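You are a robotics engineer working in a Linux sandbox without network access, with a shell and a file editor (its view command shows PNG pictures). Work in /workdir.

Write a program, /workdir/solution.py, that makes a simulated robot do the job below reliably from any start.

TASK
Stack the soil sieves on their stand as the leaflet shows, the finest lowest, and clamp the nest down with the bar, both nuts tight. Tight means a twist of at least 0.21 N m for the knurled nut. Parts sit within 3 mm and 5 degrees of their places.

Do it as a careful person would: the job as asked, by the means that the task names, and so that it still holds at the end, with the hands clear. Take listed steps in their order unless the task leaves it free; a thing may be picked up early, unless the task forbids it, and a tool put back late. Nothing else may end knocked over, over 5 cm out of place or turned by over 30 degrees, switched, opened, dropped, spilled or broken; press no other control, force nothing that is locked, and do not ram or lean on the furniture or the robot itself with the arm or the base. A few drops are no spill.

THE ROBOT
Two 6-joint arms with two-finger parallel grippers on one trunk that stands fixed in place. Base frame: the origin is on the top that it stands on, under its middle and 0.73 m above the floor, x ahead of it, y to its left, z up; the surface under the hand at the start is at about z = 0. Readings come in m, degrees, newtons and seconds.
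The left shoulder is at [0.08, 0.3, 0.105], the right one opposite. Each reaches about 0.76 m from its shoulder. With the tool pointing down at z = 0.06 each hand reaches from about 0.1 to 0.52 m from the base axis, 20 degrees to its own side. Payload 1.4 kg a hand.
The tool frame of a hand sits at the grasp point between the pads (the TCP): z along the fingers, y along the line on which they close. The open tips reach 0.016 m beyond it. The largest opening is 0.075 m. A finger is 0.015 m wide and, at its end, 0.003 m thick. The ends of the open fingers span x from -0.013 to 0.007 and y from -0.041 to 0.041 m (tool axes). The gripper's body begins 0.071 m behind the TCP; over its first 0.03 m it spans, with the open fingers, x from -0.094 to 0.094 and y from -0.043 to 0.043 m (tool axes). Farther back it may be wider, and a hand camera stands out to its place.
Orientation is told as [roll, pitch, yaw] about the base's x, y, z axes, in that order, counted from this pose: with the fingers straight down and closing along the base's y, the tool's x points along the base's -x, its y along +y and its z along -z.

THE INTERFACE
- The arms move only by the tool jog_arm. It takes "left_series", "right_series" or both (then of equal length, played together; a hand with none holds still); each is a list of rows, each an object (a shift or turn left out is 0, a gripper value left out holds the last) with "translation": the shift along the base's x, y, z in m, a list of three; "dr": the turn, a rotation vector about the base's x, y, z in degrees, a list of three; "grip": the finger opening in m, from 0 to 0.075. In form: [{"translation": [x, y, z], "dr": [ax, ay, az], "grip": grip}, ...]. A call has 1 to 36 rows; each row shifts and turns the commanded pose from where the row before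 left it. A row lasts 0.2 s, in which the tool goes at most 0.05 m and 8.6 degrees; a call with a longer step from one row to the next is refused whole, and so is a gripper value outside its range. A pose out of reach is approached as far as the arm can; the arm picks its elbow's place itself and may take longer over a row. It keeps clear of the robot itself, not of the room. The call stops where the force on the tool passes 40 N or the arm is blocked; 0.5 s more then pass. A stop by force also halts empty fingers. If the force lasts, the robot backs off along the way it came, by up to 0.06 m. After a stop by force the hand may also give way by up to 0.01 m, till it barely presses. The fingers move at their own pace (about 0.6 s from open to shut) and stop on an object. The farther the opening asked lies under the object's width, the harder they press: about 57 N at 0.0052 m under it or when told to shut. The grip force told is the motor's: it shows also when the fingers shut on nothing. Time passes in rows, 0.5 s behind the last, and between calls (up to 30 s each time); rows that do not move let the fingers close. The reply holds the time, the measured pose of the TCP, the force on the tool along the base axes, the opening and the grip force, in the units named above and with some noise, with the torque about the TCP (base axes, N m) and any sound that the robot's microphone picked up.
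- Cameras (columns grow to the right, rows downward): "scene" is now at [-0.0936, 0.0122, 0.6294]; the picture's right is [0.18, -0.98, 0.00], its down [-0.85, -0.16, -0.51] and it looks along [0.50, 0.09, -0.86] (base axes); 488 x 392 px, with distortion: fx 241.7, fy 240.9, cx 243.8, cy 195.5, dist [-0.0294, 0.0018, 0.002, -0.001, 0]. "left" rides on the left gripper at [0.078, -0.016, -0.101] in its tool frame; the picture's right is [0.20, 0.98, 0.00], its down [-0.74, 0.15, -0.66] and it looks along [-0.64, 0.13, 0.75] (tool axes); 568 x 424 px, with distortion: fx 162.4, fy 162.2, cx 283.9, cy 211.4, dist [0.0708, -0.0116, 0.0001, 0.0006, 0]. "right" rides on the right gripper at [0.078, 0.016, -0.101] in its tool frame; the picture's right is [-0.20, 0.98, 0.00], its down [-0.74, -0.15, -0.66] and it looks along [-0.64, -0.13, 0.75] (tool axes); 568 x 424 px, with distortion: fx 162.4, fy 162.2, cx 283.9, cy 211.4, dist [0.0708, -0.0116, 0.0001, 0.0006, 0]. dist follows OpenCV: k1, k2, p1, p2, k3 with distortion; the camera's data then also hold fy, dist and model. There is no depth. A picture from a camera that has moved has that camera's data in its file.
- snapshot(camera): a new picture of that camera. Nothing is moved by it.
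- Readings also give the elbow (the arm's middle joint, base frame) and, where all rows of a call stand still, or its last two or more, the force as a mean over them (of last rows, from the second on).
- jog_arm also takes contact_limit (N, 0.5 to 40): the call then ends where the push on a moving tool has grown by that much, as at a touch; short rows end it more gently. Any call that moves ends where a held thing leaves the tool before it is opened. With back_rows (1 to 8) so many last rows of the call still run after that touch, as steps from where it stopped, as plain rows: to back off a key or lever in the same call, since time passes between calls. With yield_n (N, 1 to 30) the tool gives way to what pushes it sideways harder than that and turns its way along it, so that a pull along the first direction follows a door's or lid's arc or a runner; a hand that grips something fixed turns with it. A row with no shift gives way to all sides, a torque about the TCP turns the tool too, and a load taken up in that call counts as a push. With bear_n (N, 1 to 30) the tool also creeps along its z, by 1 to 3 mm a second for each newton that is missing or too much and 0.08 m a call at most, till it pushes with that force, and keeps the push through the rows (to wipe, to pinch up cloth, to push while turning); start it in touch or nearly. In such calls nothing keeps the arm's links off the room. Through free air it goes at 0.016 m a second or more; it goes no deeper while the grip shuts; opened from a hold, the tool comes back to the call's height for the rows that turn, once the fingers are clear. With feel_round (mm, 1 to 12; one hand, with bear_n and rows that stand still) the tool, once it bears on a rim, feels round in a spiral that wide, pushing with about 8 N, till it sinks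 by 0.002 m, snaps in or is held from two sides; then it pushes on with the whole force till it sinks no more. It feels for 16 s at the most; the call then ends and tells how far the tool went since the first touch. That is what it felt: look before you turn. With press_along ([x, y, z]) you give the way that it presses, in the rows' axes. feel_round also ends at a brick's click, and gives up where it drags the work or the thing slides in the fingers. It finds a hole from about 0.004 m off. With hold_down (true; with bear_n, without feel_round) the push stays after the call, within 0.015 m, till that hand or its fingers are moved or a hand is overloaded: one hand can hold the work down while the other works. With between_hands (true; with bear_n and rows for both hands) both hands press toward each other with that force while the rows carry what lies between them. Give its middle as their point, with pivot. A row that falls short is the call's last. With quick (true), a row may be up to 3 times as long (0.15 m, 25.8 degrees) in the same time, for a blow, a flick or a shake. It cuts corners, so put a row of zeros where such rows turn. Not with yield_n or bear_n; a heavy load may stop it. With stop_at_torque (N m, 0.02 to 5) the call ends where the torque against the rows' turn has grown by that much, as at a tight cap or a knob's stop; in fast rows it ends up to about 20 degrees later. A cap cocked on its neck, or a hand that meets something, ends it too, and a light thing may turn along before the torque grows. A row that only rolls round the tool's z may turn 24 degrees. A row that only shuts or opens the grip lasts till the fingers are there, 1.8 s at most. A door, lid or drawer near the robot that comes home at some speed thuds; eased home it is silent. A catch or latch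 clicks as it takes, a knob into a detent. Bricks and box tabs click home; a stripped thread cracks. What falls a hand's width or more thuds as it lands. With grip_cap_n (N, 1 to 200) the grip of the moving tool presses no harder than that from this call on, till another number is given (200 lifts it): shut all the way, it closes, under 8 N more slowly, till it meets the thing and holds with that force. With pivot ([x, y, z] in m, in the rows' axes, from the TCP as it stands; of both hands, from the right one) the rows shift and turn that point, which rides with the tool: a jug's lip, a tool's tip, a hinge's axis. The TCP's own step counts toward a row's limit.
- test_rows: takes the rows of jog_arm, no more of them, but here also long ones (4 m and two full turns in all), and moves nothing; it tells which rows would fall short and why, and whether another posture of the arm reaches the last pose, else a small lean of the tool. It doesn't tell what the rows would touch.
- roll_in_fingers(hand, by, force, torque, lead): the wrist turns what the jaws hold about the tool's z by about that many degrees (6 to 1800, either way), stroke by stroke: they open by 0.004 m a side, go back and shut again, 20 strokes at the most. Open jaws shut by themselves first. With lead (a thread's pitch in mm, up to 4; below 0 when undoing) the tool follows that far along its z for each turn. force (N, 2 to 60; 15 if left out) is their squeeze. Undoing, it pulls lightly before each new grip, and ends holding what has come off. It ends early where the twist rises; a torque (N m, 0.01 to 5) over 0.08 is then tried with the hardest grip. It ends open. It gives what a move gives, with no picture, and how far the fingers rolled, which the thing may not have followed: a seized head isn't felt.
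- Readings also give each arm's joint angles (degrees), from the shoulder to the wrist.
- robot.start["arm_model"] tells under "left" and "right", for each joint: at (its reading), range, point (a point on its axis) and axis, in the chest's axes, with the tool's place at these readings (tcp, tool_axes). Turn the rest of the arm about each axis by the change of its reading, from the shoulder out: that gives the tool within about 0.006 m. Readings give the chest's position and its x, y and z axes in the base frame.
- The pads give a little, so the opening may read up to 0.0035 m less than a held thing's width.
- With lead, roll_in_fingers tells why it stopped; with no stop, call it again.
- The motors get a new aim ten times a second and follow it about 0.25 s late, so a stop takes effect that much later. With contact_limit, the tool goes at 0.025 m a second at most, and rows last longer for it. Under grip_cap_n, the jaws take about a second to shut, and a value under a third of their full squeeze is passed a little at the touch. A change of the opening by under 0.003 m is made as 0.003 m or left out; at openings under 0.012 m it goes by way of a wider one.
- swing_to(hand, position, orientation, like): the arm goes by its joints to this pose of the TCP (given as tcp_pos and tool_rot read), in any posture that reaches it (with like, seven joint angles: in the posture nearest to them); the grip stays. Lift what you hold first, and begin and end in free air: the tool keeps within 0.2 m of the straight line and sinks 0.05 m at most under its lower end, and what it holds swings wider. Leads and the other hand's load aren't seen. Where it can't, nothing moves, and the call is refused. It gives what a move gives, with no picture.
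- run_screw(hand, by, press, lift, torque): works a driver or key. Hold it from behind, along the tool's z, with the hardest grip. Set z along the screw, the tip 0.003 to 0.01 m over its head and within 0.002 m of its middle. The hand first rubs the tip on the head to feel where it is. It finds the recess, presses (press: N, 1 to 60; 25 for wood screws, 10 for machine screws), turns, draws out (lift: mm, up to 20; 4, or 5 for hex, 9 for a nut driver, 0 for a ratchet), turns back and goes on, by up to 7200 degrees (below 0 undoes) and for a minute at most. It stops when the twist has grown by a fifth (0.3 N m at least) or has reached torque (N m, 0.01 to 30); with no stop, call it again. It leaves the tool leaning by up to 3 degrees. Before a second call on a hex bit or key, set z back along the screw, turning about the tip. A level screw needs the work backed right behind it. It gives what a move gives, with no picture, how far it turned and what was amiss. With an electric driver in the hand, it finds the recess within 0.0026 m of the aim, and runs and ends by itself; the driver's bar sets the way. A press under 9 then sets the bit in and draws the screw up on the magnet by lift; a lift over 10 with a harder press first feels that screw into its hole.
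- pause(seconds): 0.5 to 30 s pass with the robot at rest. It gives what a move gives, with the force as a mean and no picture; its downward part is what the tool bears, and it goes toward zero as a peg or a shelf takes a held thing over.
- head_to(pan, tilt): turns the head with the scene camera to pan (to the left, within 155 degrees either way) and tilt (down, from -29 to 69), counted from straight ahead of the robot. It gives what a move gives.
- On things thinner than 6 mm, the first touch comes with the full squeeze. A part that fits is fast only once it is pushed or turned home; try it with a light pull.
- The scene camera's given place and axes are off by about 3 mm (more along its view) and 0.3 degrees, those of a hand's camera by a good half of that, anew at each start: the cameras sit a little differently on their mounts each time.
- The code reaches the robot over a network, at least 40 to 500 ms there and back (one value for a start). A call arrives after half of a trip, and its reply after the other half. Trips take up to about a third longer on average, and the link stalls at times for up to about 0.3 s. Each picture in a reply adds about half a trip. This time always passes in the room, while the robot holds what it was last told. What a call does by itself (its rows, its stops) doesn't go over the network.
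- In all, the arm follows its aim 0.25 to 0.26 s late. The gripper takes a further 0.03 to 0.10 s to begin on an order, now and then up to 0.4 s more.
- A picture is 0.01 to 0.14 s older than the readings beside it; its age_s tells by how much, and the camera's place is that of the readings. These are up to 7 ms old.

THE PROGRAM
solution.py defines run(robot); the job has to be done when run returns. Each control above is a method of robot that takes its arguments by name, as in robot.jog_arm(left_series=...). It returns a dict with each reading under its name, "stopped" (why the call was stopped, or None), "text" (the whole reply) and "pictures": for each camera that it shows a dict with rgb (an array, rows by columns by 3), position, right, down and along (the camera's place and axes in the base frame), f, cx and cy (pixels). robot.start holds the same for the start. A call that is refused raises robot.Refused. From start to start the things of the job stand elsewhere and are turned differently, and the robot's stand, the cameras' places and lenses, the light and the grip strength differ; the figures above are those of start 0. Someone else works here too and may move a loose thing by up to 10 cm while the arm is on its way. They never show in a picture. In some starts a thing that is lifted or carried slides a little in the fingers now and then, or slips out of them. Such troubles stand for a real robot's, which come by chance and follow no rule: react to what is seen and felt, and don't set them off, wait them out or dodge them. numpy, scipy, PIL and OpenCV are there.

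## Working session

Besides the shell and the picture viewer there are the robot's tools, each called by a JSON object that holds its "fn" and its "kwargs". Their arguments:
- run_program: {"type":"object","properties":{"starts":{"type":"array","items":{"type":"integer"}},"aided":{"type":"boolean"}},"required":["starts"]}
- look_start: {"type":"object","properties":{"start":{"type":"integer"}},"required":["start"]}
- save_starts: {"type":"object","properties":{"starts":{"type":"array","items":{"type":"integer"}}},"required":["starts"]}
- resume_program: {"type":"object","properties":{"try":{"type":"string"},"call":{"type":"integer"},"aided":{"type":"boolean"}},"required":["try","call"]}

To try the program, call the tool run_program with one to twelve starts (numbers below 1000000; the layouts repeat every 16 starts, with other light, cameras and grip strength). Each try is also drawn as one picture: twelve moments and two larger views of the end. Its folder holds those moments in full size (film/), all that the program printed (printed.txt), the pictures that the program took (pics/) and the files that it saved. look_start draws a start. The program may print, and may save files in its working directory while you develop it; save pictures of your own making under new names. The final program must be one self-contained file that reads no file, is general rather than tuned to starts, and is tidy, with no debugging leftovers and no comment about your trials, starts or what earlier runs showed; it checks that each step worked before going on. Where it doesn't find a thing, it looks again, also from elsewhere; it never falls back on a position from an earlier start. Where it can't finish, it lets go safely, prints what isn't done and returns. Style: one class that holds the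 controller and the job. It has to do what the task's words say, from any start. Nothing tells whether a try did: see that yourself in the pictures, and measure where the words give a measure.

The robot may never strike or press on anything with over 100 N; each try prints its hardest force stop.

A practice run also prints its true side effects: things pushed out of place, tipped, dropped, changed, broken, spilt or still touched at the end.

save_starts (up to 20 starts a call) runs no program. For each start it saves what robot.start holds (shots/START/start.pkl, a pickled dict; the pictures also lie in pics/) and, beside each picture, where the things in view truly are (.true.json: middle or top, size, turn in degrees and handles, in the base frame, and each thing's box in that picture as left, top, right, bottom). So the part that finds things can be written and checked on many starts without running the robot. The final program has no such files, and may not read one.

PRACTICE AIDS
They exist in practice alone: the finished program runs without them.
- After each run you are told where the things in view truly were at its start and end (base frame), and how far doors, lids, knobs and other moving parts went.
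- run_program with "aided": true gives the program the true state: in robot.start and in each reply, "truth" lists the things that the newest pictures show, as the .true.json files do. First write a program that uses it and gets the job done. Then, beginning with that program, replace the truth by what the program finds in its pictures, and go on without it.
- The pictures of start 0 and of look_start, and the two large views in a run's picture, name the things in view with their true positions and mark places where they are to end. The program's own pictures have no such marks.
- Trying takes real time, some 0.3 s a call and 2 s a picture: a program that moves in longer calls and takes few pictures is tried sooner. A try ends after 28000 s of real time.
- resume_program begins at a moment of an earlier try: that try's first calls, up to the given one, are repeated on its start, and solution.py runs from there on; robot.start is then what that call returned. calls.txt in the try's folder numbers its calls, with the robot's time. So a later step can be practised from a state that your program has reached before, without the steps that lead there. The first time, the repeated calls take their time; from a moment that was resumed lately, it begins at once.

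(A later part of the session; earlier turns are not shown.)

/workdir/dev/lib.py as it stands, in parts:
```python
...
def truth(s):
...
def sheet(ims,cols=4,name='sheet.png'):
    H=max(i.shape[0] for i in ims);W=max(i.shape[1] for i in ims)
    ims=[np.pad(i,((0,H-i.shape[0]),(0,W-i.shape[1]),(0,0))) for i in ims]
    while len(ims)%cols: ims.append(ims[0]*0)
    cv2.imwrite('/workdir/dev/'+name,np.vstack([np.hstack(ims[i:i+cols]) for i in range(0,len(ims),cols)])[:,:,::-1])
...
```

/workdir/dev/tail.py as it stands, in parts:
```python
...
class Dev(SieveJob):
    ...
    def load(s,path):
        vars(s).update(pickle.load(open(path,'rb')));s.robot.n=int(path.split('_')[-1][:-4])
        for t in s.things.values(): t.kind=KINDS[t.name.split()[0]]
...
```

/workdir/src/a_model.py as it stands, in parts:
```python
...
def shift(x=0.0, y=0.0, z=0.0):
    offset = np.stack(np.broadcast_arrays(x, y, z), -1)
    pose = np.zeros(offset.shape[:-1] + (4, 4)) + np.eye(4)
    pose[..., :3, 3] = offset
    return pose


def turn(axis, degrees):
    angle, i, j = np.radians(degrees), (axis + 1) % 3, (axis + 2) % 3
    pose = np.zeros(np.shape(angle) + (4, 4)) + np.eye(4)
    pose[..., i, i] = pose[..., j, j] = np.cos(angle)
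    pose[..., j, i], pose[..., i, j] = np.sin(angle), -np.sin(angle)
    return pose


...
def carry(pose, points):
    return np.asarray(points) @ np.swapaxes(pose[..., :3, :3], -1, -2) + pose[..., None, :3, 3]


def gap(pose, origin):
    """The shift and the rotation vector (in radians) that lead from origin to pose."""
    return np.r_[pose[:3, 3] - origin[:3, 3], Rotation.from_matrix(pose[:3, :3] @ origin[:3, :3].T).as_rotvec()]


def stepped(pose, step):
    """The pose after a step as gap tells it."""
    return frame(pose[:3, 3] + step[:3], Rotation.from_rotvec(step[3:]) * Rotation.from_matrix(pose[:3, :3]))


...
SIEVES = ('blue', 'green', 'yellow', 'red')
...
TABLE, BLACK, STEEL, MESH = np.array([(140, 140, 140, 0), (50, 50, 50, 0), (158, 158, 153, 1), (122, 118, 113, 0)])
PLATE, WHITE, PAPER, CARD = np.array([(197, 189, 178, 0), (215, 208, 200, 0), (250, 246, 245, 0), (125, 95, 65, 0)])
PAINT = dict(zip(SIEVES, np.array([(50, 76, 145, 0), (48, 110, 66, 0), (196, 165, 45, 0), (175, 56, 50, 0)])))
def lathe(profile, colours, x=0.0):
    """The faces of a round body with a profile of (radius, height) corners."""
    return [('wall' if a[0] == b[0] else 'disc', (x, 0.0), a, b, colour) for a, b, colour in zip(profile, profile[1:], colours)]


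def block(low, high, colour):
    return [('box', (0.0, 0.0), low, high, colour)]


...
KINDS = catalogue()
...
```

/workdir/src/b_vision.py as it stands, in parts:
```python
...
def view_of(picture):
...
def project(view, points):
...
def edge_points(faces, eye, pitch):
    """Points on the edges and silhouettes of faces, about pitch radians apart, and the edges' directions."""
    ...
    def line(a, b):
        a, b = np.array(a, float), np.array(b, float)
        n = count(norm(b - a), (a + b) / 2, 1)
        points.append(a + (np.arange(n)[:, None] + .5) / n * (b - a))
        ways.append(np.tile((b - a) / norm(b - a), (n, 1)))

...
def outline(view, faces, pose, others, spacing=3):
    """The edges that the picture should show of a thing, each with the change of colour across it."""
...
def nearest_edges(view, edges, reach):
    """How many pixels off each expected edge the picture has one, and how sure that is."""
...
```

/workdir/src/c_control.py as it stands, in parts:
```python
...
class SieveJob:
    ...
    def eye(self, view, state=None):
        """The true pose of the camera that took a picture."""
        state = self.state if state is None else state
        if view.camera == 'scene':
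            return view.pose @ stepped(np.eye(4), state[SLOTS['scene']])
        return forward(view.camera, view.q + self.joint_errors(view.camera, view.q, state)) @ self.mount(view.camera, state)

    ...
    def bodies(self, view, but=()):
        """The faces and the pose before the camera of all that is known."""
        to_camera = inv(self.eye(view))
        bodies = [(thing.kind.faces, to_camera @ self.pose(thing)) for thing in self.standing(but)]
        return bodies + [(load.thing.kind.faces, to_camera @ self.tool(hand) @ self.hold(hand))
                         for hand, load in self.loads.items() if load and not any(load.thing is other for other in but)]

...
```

```bash
cd /workdir; cat $(ls -d runs/* | tail -1)/out.txt | cut -c1-200
```

```text
  route left 2 0.0s room 0.119
  #1 jog_ l 13 t3.2 [0.288, 0.3009, 0.4495] F [0.1, 1.7, -1.8] T [0.03, -0.01, -0.03] w 0.075 0.1   
  route right 2 0.0s room 0.115
  #2 jog_ r 13 t6.5 [0.287, -0.2998, 0.4513] F [0.4, -2.0, 0.3] T [-0.04, 0.05, 0.04] w 0.075 0.1   
  #3 head r 0 t7.6 [0.2863, -0.2999, 0.4507] F [0.2, -0.8, 1.9] T [-0.01, 0.05, 0.0] w 0.075 0.1   {'pan': 0, 'tilt': 56}
  @4 s sight leaflet True sc 0.87 ev 122 su 2.3 d [ 8.9 -0.9  4.8  0.3  0.9  0.4] [ 0.5263 -0.0503 -0.5642]
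  @4 s sight stand True sc 0.85 ev 186 su 2.4 d [-3.5  2.3 -4.1  0.4 -3.4 -4.8] [ 0.3915 -0.0149 89.8177]
  @4 s sight packet False sc 0.00 ev 35 su 0.0 d [ 0.2  0.1  0.1 -0.   0.   0. ] [  0.475   0.835 340.   ]
  @4 s sight packet False sc 0.00 ev 34 su 0.0 d [-0. -0. -0.  0. -0. -0.] [0.454 0.82  0.   ]
  @4 s sight packet True sc 0.53 ev 67 su 3.8 d [-7.1 -9.5  9.6 -0.2 -3.3 -4.5] [ 0.6375 -0.5038  4.9398]
  @4 s sight lid True sc 0.92 ev 64 su 0.4 d [-1.9 -0.4  2.4  0.   0.1 -0.1] [0.2475 0.2152 0.    ]
  @4 s sight blue True sc 0.80 ev 88 su 0.2 d [-1.6  0.4  1.3  0.   0.  -0. ] [0.2168 0.3498 0.    ]
  @4 s sight green True sc 0.78 ev 77 su 0.2 d [-1.4  1.6  0.3  0.   0.   0. ] [ 0.2247 -0.3725  0.    ]
  @4 s sight yellow True sc 0.64 ev 94 su 0.2 d [ 0.9  0.4  0.7 -0.1  0.  -0. ] [0.3877 0.1591 0.    ]
  @4 s sight red True sc 0.79 ev 96 su 0.3 d [ 2.2 -1.7  2.2 -0.   0.  -0. ] [ 0.2699 -0.1988  0.    ]
  @4 s sight pan True sc 0.63 ev 37 su 0.1 d [-1.8  1.8 -1.   0.  -0.   0. ] [ 0.4344 -0.5315  0.    ]
  @4 s sight nut 1 True sc 0.82 ev 22 su 0.0 d [ 0.2 -1.3  0.9  0.  -0.  -0. ] [ 0.4944 -0.3501  0.    ]
  @4 s sight nut 2 True sc 0.80 ev 21 su 0.0 d [ 1.2  0.1  0.  -0.   0.   0. ] [ 0.43   -0.3601  0.    ]
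  @4 s sight bar True sc 0.90 ev 57 su 0.4 d [ 2.8  2.  -1.6  0.   1.3  2.1] [ 0.4671  0.3647 87.5523]
  route left 2 0.0s room 0.116
  #5 jog_ l 11 t27.0 [0.2375, 0.1297, 0.1881] F [1.3, 0.4, 2.0] T [-0.01, -0.01, -0.04] w 0.075 0.1   
  @6 l sight stand True sc 0.85 ev 197 su 0.0 d [ 4.4  2.1  2.7 -0.4  0.8 -0.1] [ 0.3902 -0.0172 89.624 ]
  @6 l sight lid True sc 0.90 ev 97 su 1.0 d [1.2 0.6 1.6 0.1 0.  0.5] [0.2478 0.2155 0.    ]
  @6 l sight blue True sc 0.63 ev 61 su 0.3 d [-0.   0.4 -0.8  0.2  0.2  0.1] [0.217  0.3506 0.    ]
  @6 l sight yellow True sc 0.64 ev 135 su 1.9 d [ 2.  -0.1  2.   0.2  0.  -0.2] [0.3884 0.1603 0.    ]
  route left 2 0.1s room 0.063
  #7 jog_ l 9 t30.2 [0.3845, 0.153, 0.1485] F [-3.5, 1.1, -3.0] T [-0.04, 0.0, 0.02] w 0.075 0.1   
  @8 l sight stand True sc 0.83 ev 272 su 2.7 d [-3.1  0.5 -0.5  0.7  0.  -0.8] [ 0.3905 -0.0176 89.6429]
  @8 l sight stand True sc 0.84 ev 270 su 0.9 d [ 0.2  0.4 -0.9  0.3  0.  -0.2] [ 0.3906 -0.0176 89.6067]
  @8 l sight lid None None [0.249  0.2154 0.    ]
  @8 l sight blue None None [0.2186 0.3503 0.    ]
  @8 l sight yellow True sc 0.69 ev 215 su 10.2 d [ 3.8 -2.3  1.1  0.3 -0.3 -0. ] [0.3907 0.1612 0.    ]
  @8 l sight bar None None [ 0.4691  0.3653 87.4389]
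  route left 2 0.1s room 0.037
  #9 jog_ l 7 t33.0 [0.2481, 0.0575, 0.1287] F [2.5, -0.9, 2.0] T [0.04, 0.04, -0.01] w 0.075 0.1   
  @10 l sight stand True sc 0.80 ev 305 su 3.2 d [ 2.6  3.1 -0.8 -0.4  0.5 -0.1] [ 0.3903 -0.0178 89.832 ]
  @10 l sight stand True sc 0.80 ev 305 su 0.6 d [-0.1  0.5 -0.8 -0.1  0.1 -0.2] [ 0.3903 -0.0176 89.8056]
  @10 l sight lid None None [0.2494 0.2159 0.    ]
  @10 l sight blue None None [0.219  0.3512 0.    ]
  @10 l sight yellow True sc 0.69 ev 83 su 10.9 d [-1.2 -3.   0.1  0.5  0.2 -0.3] [0.3909 0.1611 0.    ]
  @10 l sight bar None None [ 0.47    0.3653 87.3675]
  route left 2 0.1s room 0.062
  #11 jog_ l 11 t36.6 [0.2733, -0.1141, 0.124] F [-1.0, 7.6, -2.2] T [-0.01, 0.06, -0.01] w 0.075 0.1   
  @12 l sight stand True sc 0.81 ev 318 su 8.3 d [ 2.3 10.1  1.7 -0.6  0.3  0.1] [ 0.3917 -0.0187 89.7366]
  @12 l sight stand True sc 0.81 ev 327 su 1.9 d [-0.5  1.  -1.2  0.2  0.1  0.2] [ 0.3918 -0.019  89.8016]
  @12 l sight lid None None [0.2504 0.2146 0.    ]
  @12 l sight green None None [ 0.2255 -0.3725  0.    ]
  @12 l sight yellow True sc 0.61 ev 120 su 20.4 d [-2.5 -3.8  1.9  0.6 -0.  -0.3] [0.3918 0.1601 0.    ]
  @12 l sight red True sc 0.66 ev 253 su 9.5 d [-1.1 -3.3  1.8  0.4  0.   0.3] [ 0.271  -0.1984  0.    ]
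  route left 2 0.1s room 0.057
  #13 jog_ l 7 t39.6 [0.2887, 0.0224, 0.1294] F [0.9, -1.3, 2.4] T [0.0, 0.02, 0.01] w 0.075 0.1   
  @14 l sight stand True sc 0.83 ev 333 su 2.1 d [-2.5  0.9 -0.9 -0.1  0.1 -0.1] [ 0.3918 -0.0179 89.8087]
  @14 l sight stand True sc 0.83 ev 333 su 1.4 d [-0.3  0.5 -1.  -0.1  0.2  0.1] [ 0.3917 -0.0179 89.844 ]
  @14 l sight lid None None [0.2508 0.2152 0.    ]
  @14 l sight blue None None [0.2205 0.3504 0.    ]
  @14 l sight yellow True sc 0.67 ev 186 su 17.2 d [ 1.4 -3.7  0.5  0.6  0.5 -0.1] [0.3922 0.1594 0.    ]
  @14 l sight red True sc 0.55 ev 39 su 10.0 d [ 2.8 -1.5  1.5  0.2  0.2  0.2] [ 0.2718 -0.1981  0.    ]
  route left 2 0.1s room 0.046
  #15 jog_ l 15 t44.1 [0.2925, 0.302, 0.4534] F [0.0, -2.7, 0.7] T [-0.06, -0.04, 0.04] w 0.075 0.0   
  route right 2 0.1s room 0.066
  #16 jog_ r 14 t47.6 [0.1627, -0.1371, 0.114] F [1.6, 1.5, 2.9] T [-0.01, -0.06, -0.05] w 0.075 0.0   
  @17 r sight stand True sc 0.80 ev 103 su 2.2 d [10.3 35.6  8.4 -3.9  1.8 -3.2] [ 0.3921 -0.0187 89.7243]
  @17 r sight green None None [ 0.2254 -0.3714  0.    ]
  @17 r sight red True sc 0.72 ev 212 su 10.7 d [-0.6 -2.9 -4.7 -0.5 -0.8 -1.4] [ 0.2701 -0.1989  0.    ]
  route right 2 0.1s room 0.067
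  #18 jog_ r 8 t50.5 [0.2085, 0.0713, 0.1116] F [-0.9, -3.9, -2.4] T [0.06, 0.03, 0.04] w 0.075 0.0   
  @19 r sight stand True sc 0.87 ev 137 su 1.9 d [-1.  -1.2 -3.  -0.6 -0.8 -0.1] [ 0.391  -0.019  89.5939]
  @19 r sight stand True sc 0.87 ev 138 su 0.4 d [-0.   0.  -0.2 -0.2 -0.3  0. ] [ 0.391  -0.019  89.5848]
  @19 r sight lid True sc 0.74 ev 115 su 4.4 d [-0.2 -0.7  4.8 -0.3 -0.1  0.1] [0.2506 0.2141 0.    ]
  @19 r sight blue True sc 0.60 ev 78 su 1.3 d [ 1.   0.7  1.5  0.2 -0.1  0.1] [0.221  0.3497 0.    ]
  @19 r sight yellow True sc 0.66 ev 87 su 2.9 d [-0.3 -1.4  0.7  0.4  0.   0. ] [0.3908 0.1587 0.    ]
  @19 r sight red True sc 0.65 ev 132 su 4.9 d [ 0.2 -1.8  2.   0.1  0.2  0.1] [ 0.2697 -0.1989  0.    ]
  route right 2 0.1s room 0.068
  #20 jog_ r 8 t53.6 [0.2296, -0.0274, 0.1004] F [0.8, 4.3, 1.1] T [-0.06, 0.01, 0.0] w 0.075 0.1   
  @21 r sight stand True sc 0.84 ev 291 su 14.4 d [-4.2  0.8 -5.3 -0.2 -0.7 -0.3] [ 0.3893 -0.0197 89.3687]
  @21 r sight stand True sc 0.83 ev 290 su 7.5 d [-1.   1.  -3.2 -0.3 -0.4 -0.1] [ 0.3888 -0.0198 89.2665]
  @21 r sight lid None None [0.2495 0.214  0.    ]
  @21 r sight blue None None [0.2205 0.3496 0.    ]
  @21 r sight yellow True sc 0.67 ev 122 su 12.4 d [-0.9 -3.   2.4  0.3 -0.3 -0.6] [0.3896 0.1576 0.    ]
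  @21 r sight red True sc 0.72 ev 100 su 5.2 d [-1.2 -2.  -0.   0.   0.1  0.5] [ 0.2673 -0.1985  0.    ]
  route right 2 0.1s room 0.060
  #22 jog_ r 9 t56.9 [0.2653, 0.0073, 0.1355] F [0.8, 2.5, 0.7] T [-0.06, 0.03, -0.01] w 0.075 0.3   
  @23 r sight stand True sc 0.82 ev 338 su 10.8 d [-1.5  4.6 -0.3 -0.4 -0.6 -0.1] [ 0.388  -0.02   89.1439]
  @23 r sight stand True sc 0.82 ev 338 su 4.2 d [ 0.3  1.4 -1.9  0.1 -0.2 -0. ] [ 0.3877 -0.0202 89.1068]
  @23 r sight lid True sc 0.68 ev 84 su 6.9 d [-1.1 -2.3  1.   0.5  0.   0. ] [0.2493 0.2136 0.    ]
  @23 r sight green None None [ 0.2203 -0.3716  0.    ]
  @23 r sight yellow True sc 0.68 ev 162 su 14.4 d [-0.8 -3.   1.2  0.9 -0.  -0.1] [0.3886 0.157  0.    ]
  @23 r sight red True sc 0.56 ev 34 su 3.6 d [ 0.5 -1.6 -1.   0.1 -0.1  0. ] [ 0.2653 -0.1983  0.    ]
  route right 2 0.1s room 0.065
  #24 jog_ r 10 t60.4 [0.296, -0.0123, 0.1889] F [-2.0, -2.9, -2.6] T [0.03, -0.01, -0.05] w 0.075 0.1   
  @25 r sight stand True sc 0.80 ev 336 su 1.8 d [-0.9  1.6 -0.3 -0.  -0.1  0.4] [ 0.3879 -0.0197 89.1224]
  @25 r sight leaflet True sc 0.95 ev 63 su 4.5 d [-2.4 -0.7  2.   0.5  0.5  0.2] [ 0.5255 -0.0574 -1.154 ]
  @25 r sight stand True sc 0.81 ev 336 su 2.4 d [ 0.3  1.  -1.4 -0.  -0.1  0.2] [ 0.3881 -0.0195 89.1238]
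  @25 r sight green None None [ 0.2209 -0.3715  0.    ]
  @25 r sight yellow True sc 0.62 ev 141 su 7.7 d [-2.2 -1.8  1.5  0.5 -0.1  0.1] [0.3891 0.1574 0.    ]
  @25 r sight red None None [ 0.2656 -0.198   0.    ]
  @25 r sight nut 2 None None [ 0.4262 -0.3611  0.    ]
  route right 2 0.1s room 0.037
  #26 jog_ r 16 t65.0 [0.2871, -0.3038, 0.4659] F [0.4, -0.3, 2.3] T [-0.02, 0.06, -0.03] w 0.075 0.1   
== MARK survey 26 real 66
left [-0.6 -1.1  1.  -0.8 -1.1 -0.9] [ 0.   0.8 -0.2  0.6  0.8  0. ] [-0.8  0.7  0.3] sd [0.2 0.4 0.7 0.3 0.2 0.3] [0.8 0.9 1. ]
right [-2.5  0.7  0.3  2.7  3.4 -0.9] [ 0.  -0.   0.1  0.1  0.8  0. ] [-1.9  1.4  2.3] sd [0.2 0.4 0.7 0.3 0.2 0.3] [0.7 0.8 1. ]
leaflet True [ 0.5253 -0.0574  0.    ] -1.0 [0.0013 0.0018 0.3222]
stand True [ 0.388  -0.0194  0.    ] 89.1 [0.001  0.0011 0.1806]
packet True [ 0.6327 -0.5067  0.    ] 4.6 [0.0029 0.0027 1.2404]
lid True [0.2492 0.2142 0.    ] 0.0 [0.0013 0.0011 0.    ]
blue True [0.2204 0.3499 0.    ] 0.0 [0.0016 0.0013 0.    ]
green True [ 0.2208 -0.3715  0.    ] 0.0 [0.0018 0.0017 0.    ]
yellow True [0.3891 0.1574 0.    ] 0.0 [0.0012 0.0012 0.    ]
red True [ 0.2656 -0.198   0.    ] 0.0 [0.0011 0.001  0.    ]
pan True [ 0.4289 -0.5318  0.    ] 0.0 [0.0025 0.0024 0.    ]
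nut 1 True [ 0.4908 -0.3516  0.    ] 0.0 [0.0025 0.0022 0.    ]
nut 2 True [ 0.4262 -0.3611  0.    ] 0.0 [0.0024 0.0022 0.    ]
bar True [0.4698 0.3623 0.    ] 87.0 [0.0022 0.002  0.9602]
```

```bash
cd /workdir/dev; cat >> lib.py <<'E'
def runlog(n,s='*'):
    D=pickle.load(open(glob.glob('/workdir/runs/%03d_start%s/log.pkl'%(n,s))[0],'rb'));return Rec(**D)
def runview(D,n):
    o=D.log[n-D.n0+1][2];c,p=list(o['pictures'].items())[0];v=view_of(p);v.camera=c;v.rgb=p['rgb'];v.o=o
    v.hidden=np.unpackbits(o['hidden'])[:v.hidden.size].reshape(v.hidden.shape);return v
E
cat > ba.py <<'E'
from lib import *
import lib
from scipy.spatial import cKDTree
def bundle(views,makers,dims,free,iters=(3,2,1.5,1.5,1.5),lens=False,ps=.0005):
    """views: Rec(v, eye, things=[(maker name, key)], poses {key:W}); poses shared via dict POSES"""
    keys=sorted({k for V in views for _,k in V.things});nd=len(free);x=np.zeros(0)
    W0={k:POSES[k].copy() for k in keys};d0=dict(dims);L=np.zeros(4)
    for reach in iters:
        n=nd+4+3*len(keys)+6*len(views);H=np.zeros((n,n));g=np.zeros(n);allr=[]
        for vi,V in enumerate(views):
            v=V.v;C=inv(V.eye);bodies={k:(makers[m](dims),C@POSES[k]) for m,k in V.things}
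            V.res=[]
            for m,k in V.things:
                faces,T=bodies[k]
                if norm(T[:3,3])>.42: continue
                e=outline(v,faces,T,[b for kk,b in bodies.items() if kk!=k])
                if e is None: continue
                off,sure=nearest_edges(v,e,reach);eye=inv(T)[:3,3];P0=edge_points(faces,eye,3/v.lens[0,0])[0];idx=cKDTree(P0).query(e.points)[1]
                pr=lambda Pc:((project(v,Pc)-e.pixels)*e.normals).sum(1)/1e-6
                J=np.zeros((len(off),n))
                for i,f in enumerate(free):
                    P1=edge_points(makers[m]({**dims,f:dims[f]+1e-6}),eye,3/v.lens[0,0])[0]
                    if P1.shape==P0.shape: J[:,i]=pr(carry(T,P1[idx]))
                c=e.pixels-v.lens[:2,2];r2=(c**2).sum(1)/v.lens[0,0]**2
                J[:,nd]=(c*e.normals).sum(1);J[:,nd+1]=J[:,nd]*r2;J[:,nd+2:nd+4]=e.normals
                b=nd+4+3*keys.index(k)
                for i,D in enumerate((shift(x=1e-6)@POSES[k],shift(y=1e-6)@POSES[k],POSES[k]@turn(Z,1e-6*57.3))): J[:,b+i]=pr(carry(C@D,e.points))
                b=nd+4+3*len(keys)+6*vi
                for i in range(6): J[:,b+i]=pr(carry(inv(stepped(V.eye,np.eye(6)[i]*1e-6))@POSES[k],e.points))
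                w=2*sure*e.weight/(1+(off/(.3*reach))**2);H+=J.T@(J*w[:,None]);g+=J.T@(w*off);allr.append(off[sure>.5]);V.res.append((e,off,sure))
        pri=np.r_[[1/.002**2]*nd,np.array([1/.01**2,1/.01**2,1,1])*(1 if lens else 1e12),[1/ps**2,1/ps**2,1/.01**2]*len(keys),[1e3]*6*len(views)]
        cur=np.r_[[dims[f]-d0[f] for f in free],L,np.concatenate([gap(POSES[k],W0[k])[[0,1,5]] for k in keys]),np.zeros(6*len(views))]
        x=np.linalg.solve(H+np.diag(pri),g-pri*cur)
        for i,f in enumerate(free): dims[f]+=x[i]
        L+=x[nd:nd+4]
        for V in views: V.v.lens[[0,1],[0,1]]*=1+x[nd];V.v.dist[0]+=x[nd+1];V.v.lens[:2,2]+=x[nd+2:nd+4]
        for i,k in enumerate(keys): d=x[nd+4+3*i:][:3];POSES[k]=shift(d[0],d[1])@POSES[k]@turn(Z,d[2]*57.3)
        for i,V in enumerate(views): V.eye=stepped(V.eye,x[nd+4+3*len(keys)+6*i:][:6])
    print({f:round(float(dims[f])*1e3,2) for f in free},'lens',L,'mad %.3f'%np.median(abs(np.concatenate(allr))))
    print({k:(gap(POSES[k],W0[k])[[0,1,5]]*[1e3,1e3,57.3]).round(1).tolist() for k in keys})
POSES={}
def mstand(d):
    s=block((-d['a'],-d['b'],d['f']),(d['a'],d['b'],d['h']),PLATE)+lathe([(d['ri'],d['h']),(d['ri'],d['rh']),(d['ro'],d['rh']),(d['ro'],d['h'])],[BLACK*1.2]*3)
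    for x in(-1,1): s+=lathe([(d['rr'],.02),(d['rr'],d['top']),(0,d['top'])],[STEEL]*2,x*d['rx'])
    return s
def msieve(c):
    p=PAINT[c];return lambda d:lathe([(d['sr'],d['s0']),(d['sr'],d['sh']),(d['R'],d['sh']),(d['R'],d['H']),(d['Ri'],d['H']),(d['Ri'],d['hm']),(d['rm'],d['hm']),(0,d['hm'])],[.6*p,.6*p,p,p,p,.5*p,MESH])
def mlid(d): return lathe([(d['sr'],0),(d['sr'],d['lsh']),(d['lR'],d['lsh']),(d['lR'],d['lH']),(d['kr'],d['lH']),(d['kr'],d['kH']),(0,d['kH'])],[.6*WHITE,.6*WHITE,.9*WHITE,WHITE,BLACK,BLACK])
makers={'stand':mstand,'lid':mlid,**{c:msieve(c) for c in SIEVES},**{k:(lambda k:lambda d:KINDS[k].faces)(k) for k in('pan','bar','nut')}}
dims=dict(a=.1,b=.0675,f=.001,h=.012,ri=.053,ro=.057,rh=.0205,rr=.004,top=.191,rx=.078,sr=.0469,s0=0.,sh=.007,R=.05,H=.035,Ri=.0475,hm=.01,rm=.0433,lsh=.007,lR=.05,lH=.011,kr=.0105,kH=.033)
if __name__=='__main__':
    D=runlog(10);views=[]
    TR=[(n,W) for n,W in truth(6) if n not in('leaflet','packet')]
    for i,(n,W) in enumerate(TR): POSES[n+str(i)]=W
    WS=[W for n,W in TR if n=='stand'][0]
    for n in (6,8,10,12,14,17,19,21,23,25):
        F=[F for F in D.fits if F['n']==n and F['name']=='sight stand'][-1]
        views.append(Rec(v=runview(D,n),eye=WS@inv(F['f']['pose']),things=[(n,n+str(i)) for i,(n,W) in enumerate(TR)]))
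    bundle(views,makers,dims,[],(4,3,2,1.5))
    bundle(views,makers,dims,list(dims))
    bundle(views,makers,dims,list(dims),lens=True)
    ims=[]
    for V in views[2:6]+views[7:9]:
        im=cv2.resize(V.v.rgb,None,fx=3,fy=3,interpolation=cv2.INTER_CUBIC)
        for e,off,sure in V.res:
            for p,nn,o,s in zip(e.pixels,e.normals,off,sure):
                a=(p*3+1);cv2.line(im,tuple(a.round().astype(int).tolist()),tuple((a+nn*o*15).round().astype(int).tolist()),(255,0,255) if s>.5 else (0,255,255),1)
        c=project(V.v,carry(inv(V.eye)@WS,[(0,0,.05)]))[0]*3;ims.append(cv2.getRectSubPix(im,(620,620),tuple(c))[::-1,::-1])
    sheet(ims,3)
E
OMP_NUM_THREADS=1 python3 ba.py
```

```text
Traceback (most recent call last):
  File "/workdir/dev/ba.py", line 58, in <module>
    views.append(Rec(v=runview(D,n),eye=WS@inv(F['f']['pose']),things=[(n,n+str(i)) for i,(n,W) in enumerate(TR)]))
                       ~~~~~~~^^^^^
  File "/workdir/dev/lib.py", line 45, in runview
    o=D.log[n-D.n0+1][2];c,p=list(o['pictures'].items())[0];v=view_of(p);v.camera=c;v.rgb=p['rgb'];v.o=o
                             ~~~~~~~~~~~~~~~~~~~~~~~~~~~^^^
IndexError: list index out of range
```

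View /workdir/dev/sheet.png

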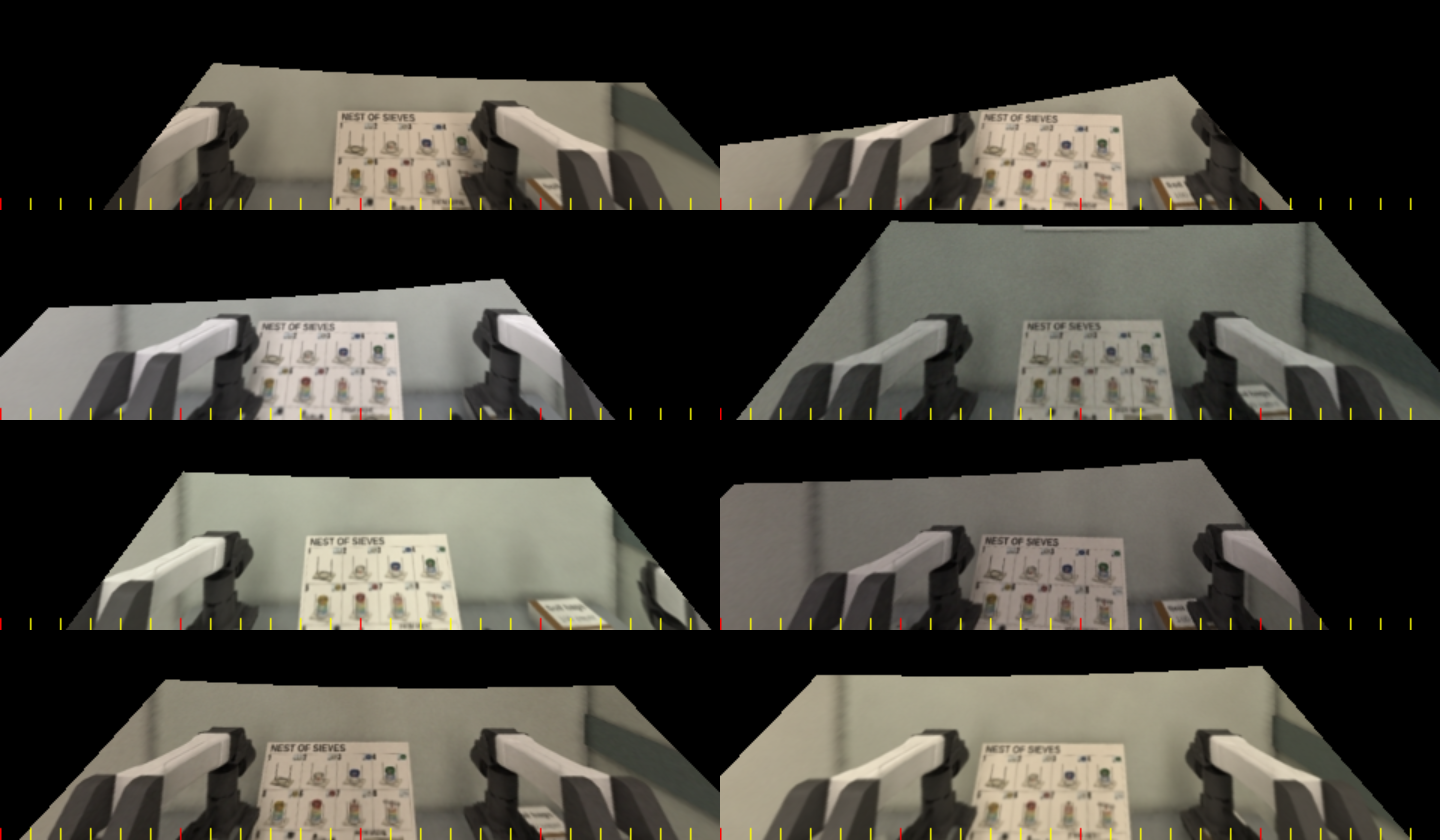

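```bash
cd /workdir/dev; sed -i 's/o=D.log\[n-D.n0+1\]/o=D.log[n-D.n0]/' lib.py; OMP_NUM_THREADS=1 python3 ba.py
```

```text
{} lens [ 0.  0. -0. -0.] mad 0.422
{'bar7': [0.0, 0.0, 0.0], 'blue2': [-0.1, 0.9, 0.0], 'green3': [-0.5, -0.4, -0.0], 'lid6': [-0.9, -0.4, -0.0], 'nut8': [0.0, 0.0, 0.0], 'nut9': [-0.3, -0.2, -0.0], 'pan1': [0.0, 0.0, 0.0], 'red5': [0.2, 0.5, -0.0], 'stand0': [2.2, -0.2, 0.2], 'yellow4': [-0.6, -0.2, -0.0]}
{'a': 100.12, 'b': 68.25, 'f': 1.0, 'h': 14.66, 'ri': 53.5, 'ro': 57.03, 'rh': 22.76, 'rr': 3.91, 'top': 190.95, 'rx': 78.34, 'sr': 47.39, 's0': -0.1, 'sh': 5.27, 'R': 49.91, 'H': 33.14, 'Ri': 47.35, 'hm': 8.41, 'rm': 42.98, 'lsh': 8.38, 'lR': 50.08, 'lH': 8.8, 'kr': 10.52, 'kH': 30.26} lens [-0. -0. -0.  0.] mad 0.267
{'bar7': [0.0, 0.0, 0.0], 'blue2': [0.2, 0.1, -0.0], 'green3': [0.5, 0.2, -0.0], 'lid6': [0.0, 0.3, -0.0], 'nut8': [0.0, 0.0, 0.0], 'nut9': [-0.2, 0.0, -0.0], 'pan1': [0.0, 0.0, 0.0], 'red5': [0.4, -0.9, -0.0], 'stand0': [-1.8, 0.2, -0.1], 'yellow4': [0.9, 0.2, -0.0]}
{'a': 100.01, 'b': 68.21, 'f': 1.0, 'h': 15.72, 'ri': 53.59, 'ro': 56.92, 'rh': 23.9, 'rr': 3.92, 'top': 190.68, 'rx': 78.25, 'sr': 46.43, 's0': 0.06, 'sh': 5.99, 'R': 49.91, 'H': 33.86, 'Ri': 47.31, 'hm': 8.93, 'rm': 43.28, 'lsh': 9.25, 'lR': 50.1, 'lH': 9.34, 'kr': 10.53, 'kH': 30.7} lens [-0.0035 -0.0018 -0.2246 -0.0504] mad 0.253
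{'bar7': [0.0, 0.0, 0.0], 'blue2': [-0.1, -0.1, -0.0], 'green3': [0.0, -0.1, -0.0], 'lid6': [0.2, 0.0, -0.0], 'nut8': [0.0, 0.0, 0.0], 'nut9': [-0.2, 0.0, -0.0], 'pan1': [0.0, 0.0, 0.0], 'red5': [0.2, -0.1, -0.0], 'stand0': [-0.3, 0.2, 0.0], 'yellow4': [0.0, 0.0, -0.0]}
```

```bash
cd /workdir/dev; sed -i "s/f=.001,h=.012,ri=.053,ro=.057,rh=.0205/f=.004,h=.016,ri=.0535,ro=.057,rh=.0245/; s/bundle(views,makers,dims,list(dims))/bundle(views,makers,dims,[k for k in dims if k not in('H','top','kH')])/; s/bundle(views,makers,dims,list(dims),lens=True)/bundle(views,makers,dims,[k for k in dims if k not in('H',)],lens=True)/; s/eye=WS@inv/eye=shift(z=.004)@WS@inv/" ba.py; OMP_NUM_THREADS=1 python3 ba.py
```

```text
{} lens [ 0. -0. -0. -0.] mad 0.298
{'bar7': [0.0, 0.0, 0.0], 'blue2': [0.1, 0.8, 0.0], 'green3': [-0.1, -0.2, -0.0], 'lid6': [-0.7, -0.2, -0.0], 'nut8': [0.0, 0.0, 0.0], 'nut9': [-0.3, -0.1, -0.0], 'pan1': [0.0, 0.0, 0.0], 'red5': [0.6, -0.3, 0.0], 'stand0': [0.1, -0.0, -0.0], 'yellow4': [0.3, 0.1, -0.0]}
{'a': 100.01, 'b': 68.14, 'f': 5.51, 'h': 16.9, 'ri': 53.55, 'ro': 56.92, 'rh': 25.07, 'rr': 3.92, 'rx': 78.26, 'sr': 47.51, 's0': 1.97, 'sh': 7.19, 'R': 49.93, 'Ri': 47.3, 'hm': 10.11, 'rm': 43.28, 'lsh': 8.37, 'lR': 49.88, 'lH': 11.13, 'kr': 10.53} lens [-0. -0. -0.  0.] mad 0.264
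{'bar7': [0.0, 0.0, 0.0], 'blue2': [0.2, 0.1, -0.0], 'green3': [0.2, 0.0, -0.0], 'lid6': [-0.1, 0.1, 0.0], 'nut8': [0.0, 0.0, 0.0], 'nut9': [-0.0, 0.0, -0.0], 'pan1': [0.0, 0.0, 0.0], 'red5': [0.0, -0.2, -0.0], 'stand0': [-0.3, 0.1, -0.0], 'yellow4': [0.0, -0.1, -0.0]}
{'a': 99.95, 'b': 68.14, 'f': 5.74, 'h': 16.98, 'ri': 53.51, 'ro': 56.9, 'rh': 25.11, 'rr': 3.91, 'top': 190.24, 'rx': 78.25, 'sr': 47.31, 's0': 1.92, 'sh': 7.17, 'R': 49.92, 'Ri': 47.33, 'hm': 10.06, 'rm': 43.29, 'lsh': 8.53, 'lR': 49.83, 'lH': 11.18, 'kr': 10.51, 'kH': 32.33} lens [-0.0039 -0.0012 -0.2241 -0.0087] mad 0.259
{'bar7': [0.0, 0.0, 0.0], 'blue2': [-0.0, -0.1, -0.0], 'green3': [-0.1, -0.1, -0.0], 'lid6': [0.1, -0.2, 0.0], 'nut8': [0.0, 0.0, 0.0], 'nut9': [-0.1, -0.1, -0.0], 'pan1': [0.0, 0.0, 0.0], 'red5': [0.2, 0.1, -0.0], 'stand0': [0.1, 0.2, 0.0], 'yellow4': [-0.1, 0.1, -0.0]}
```

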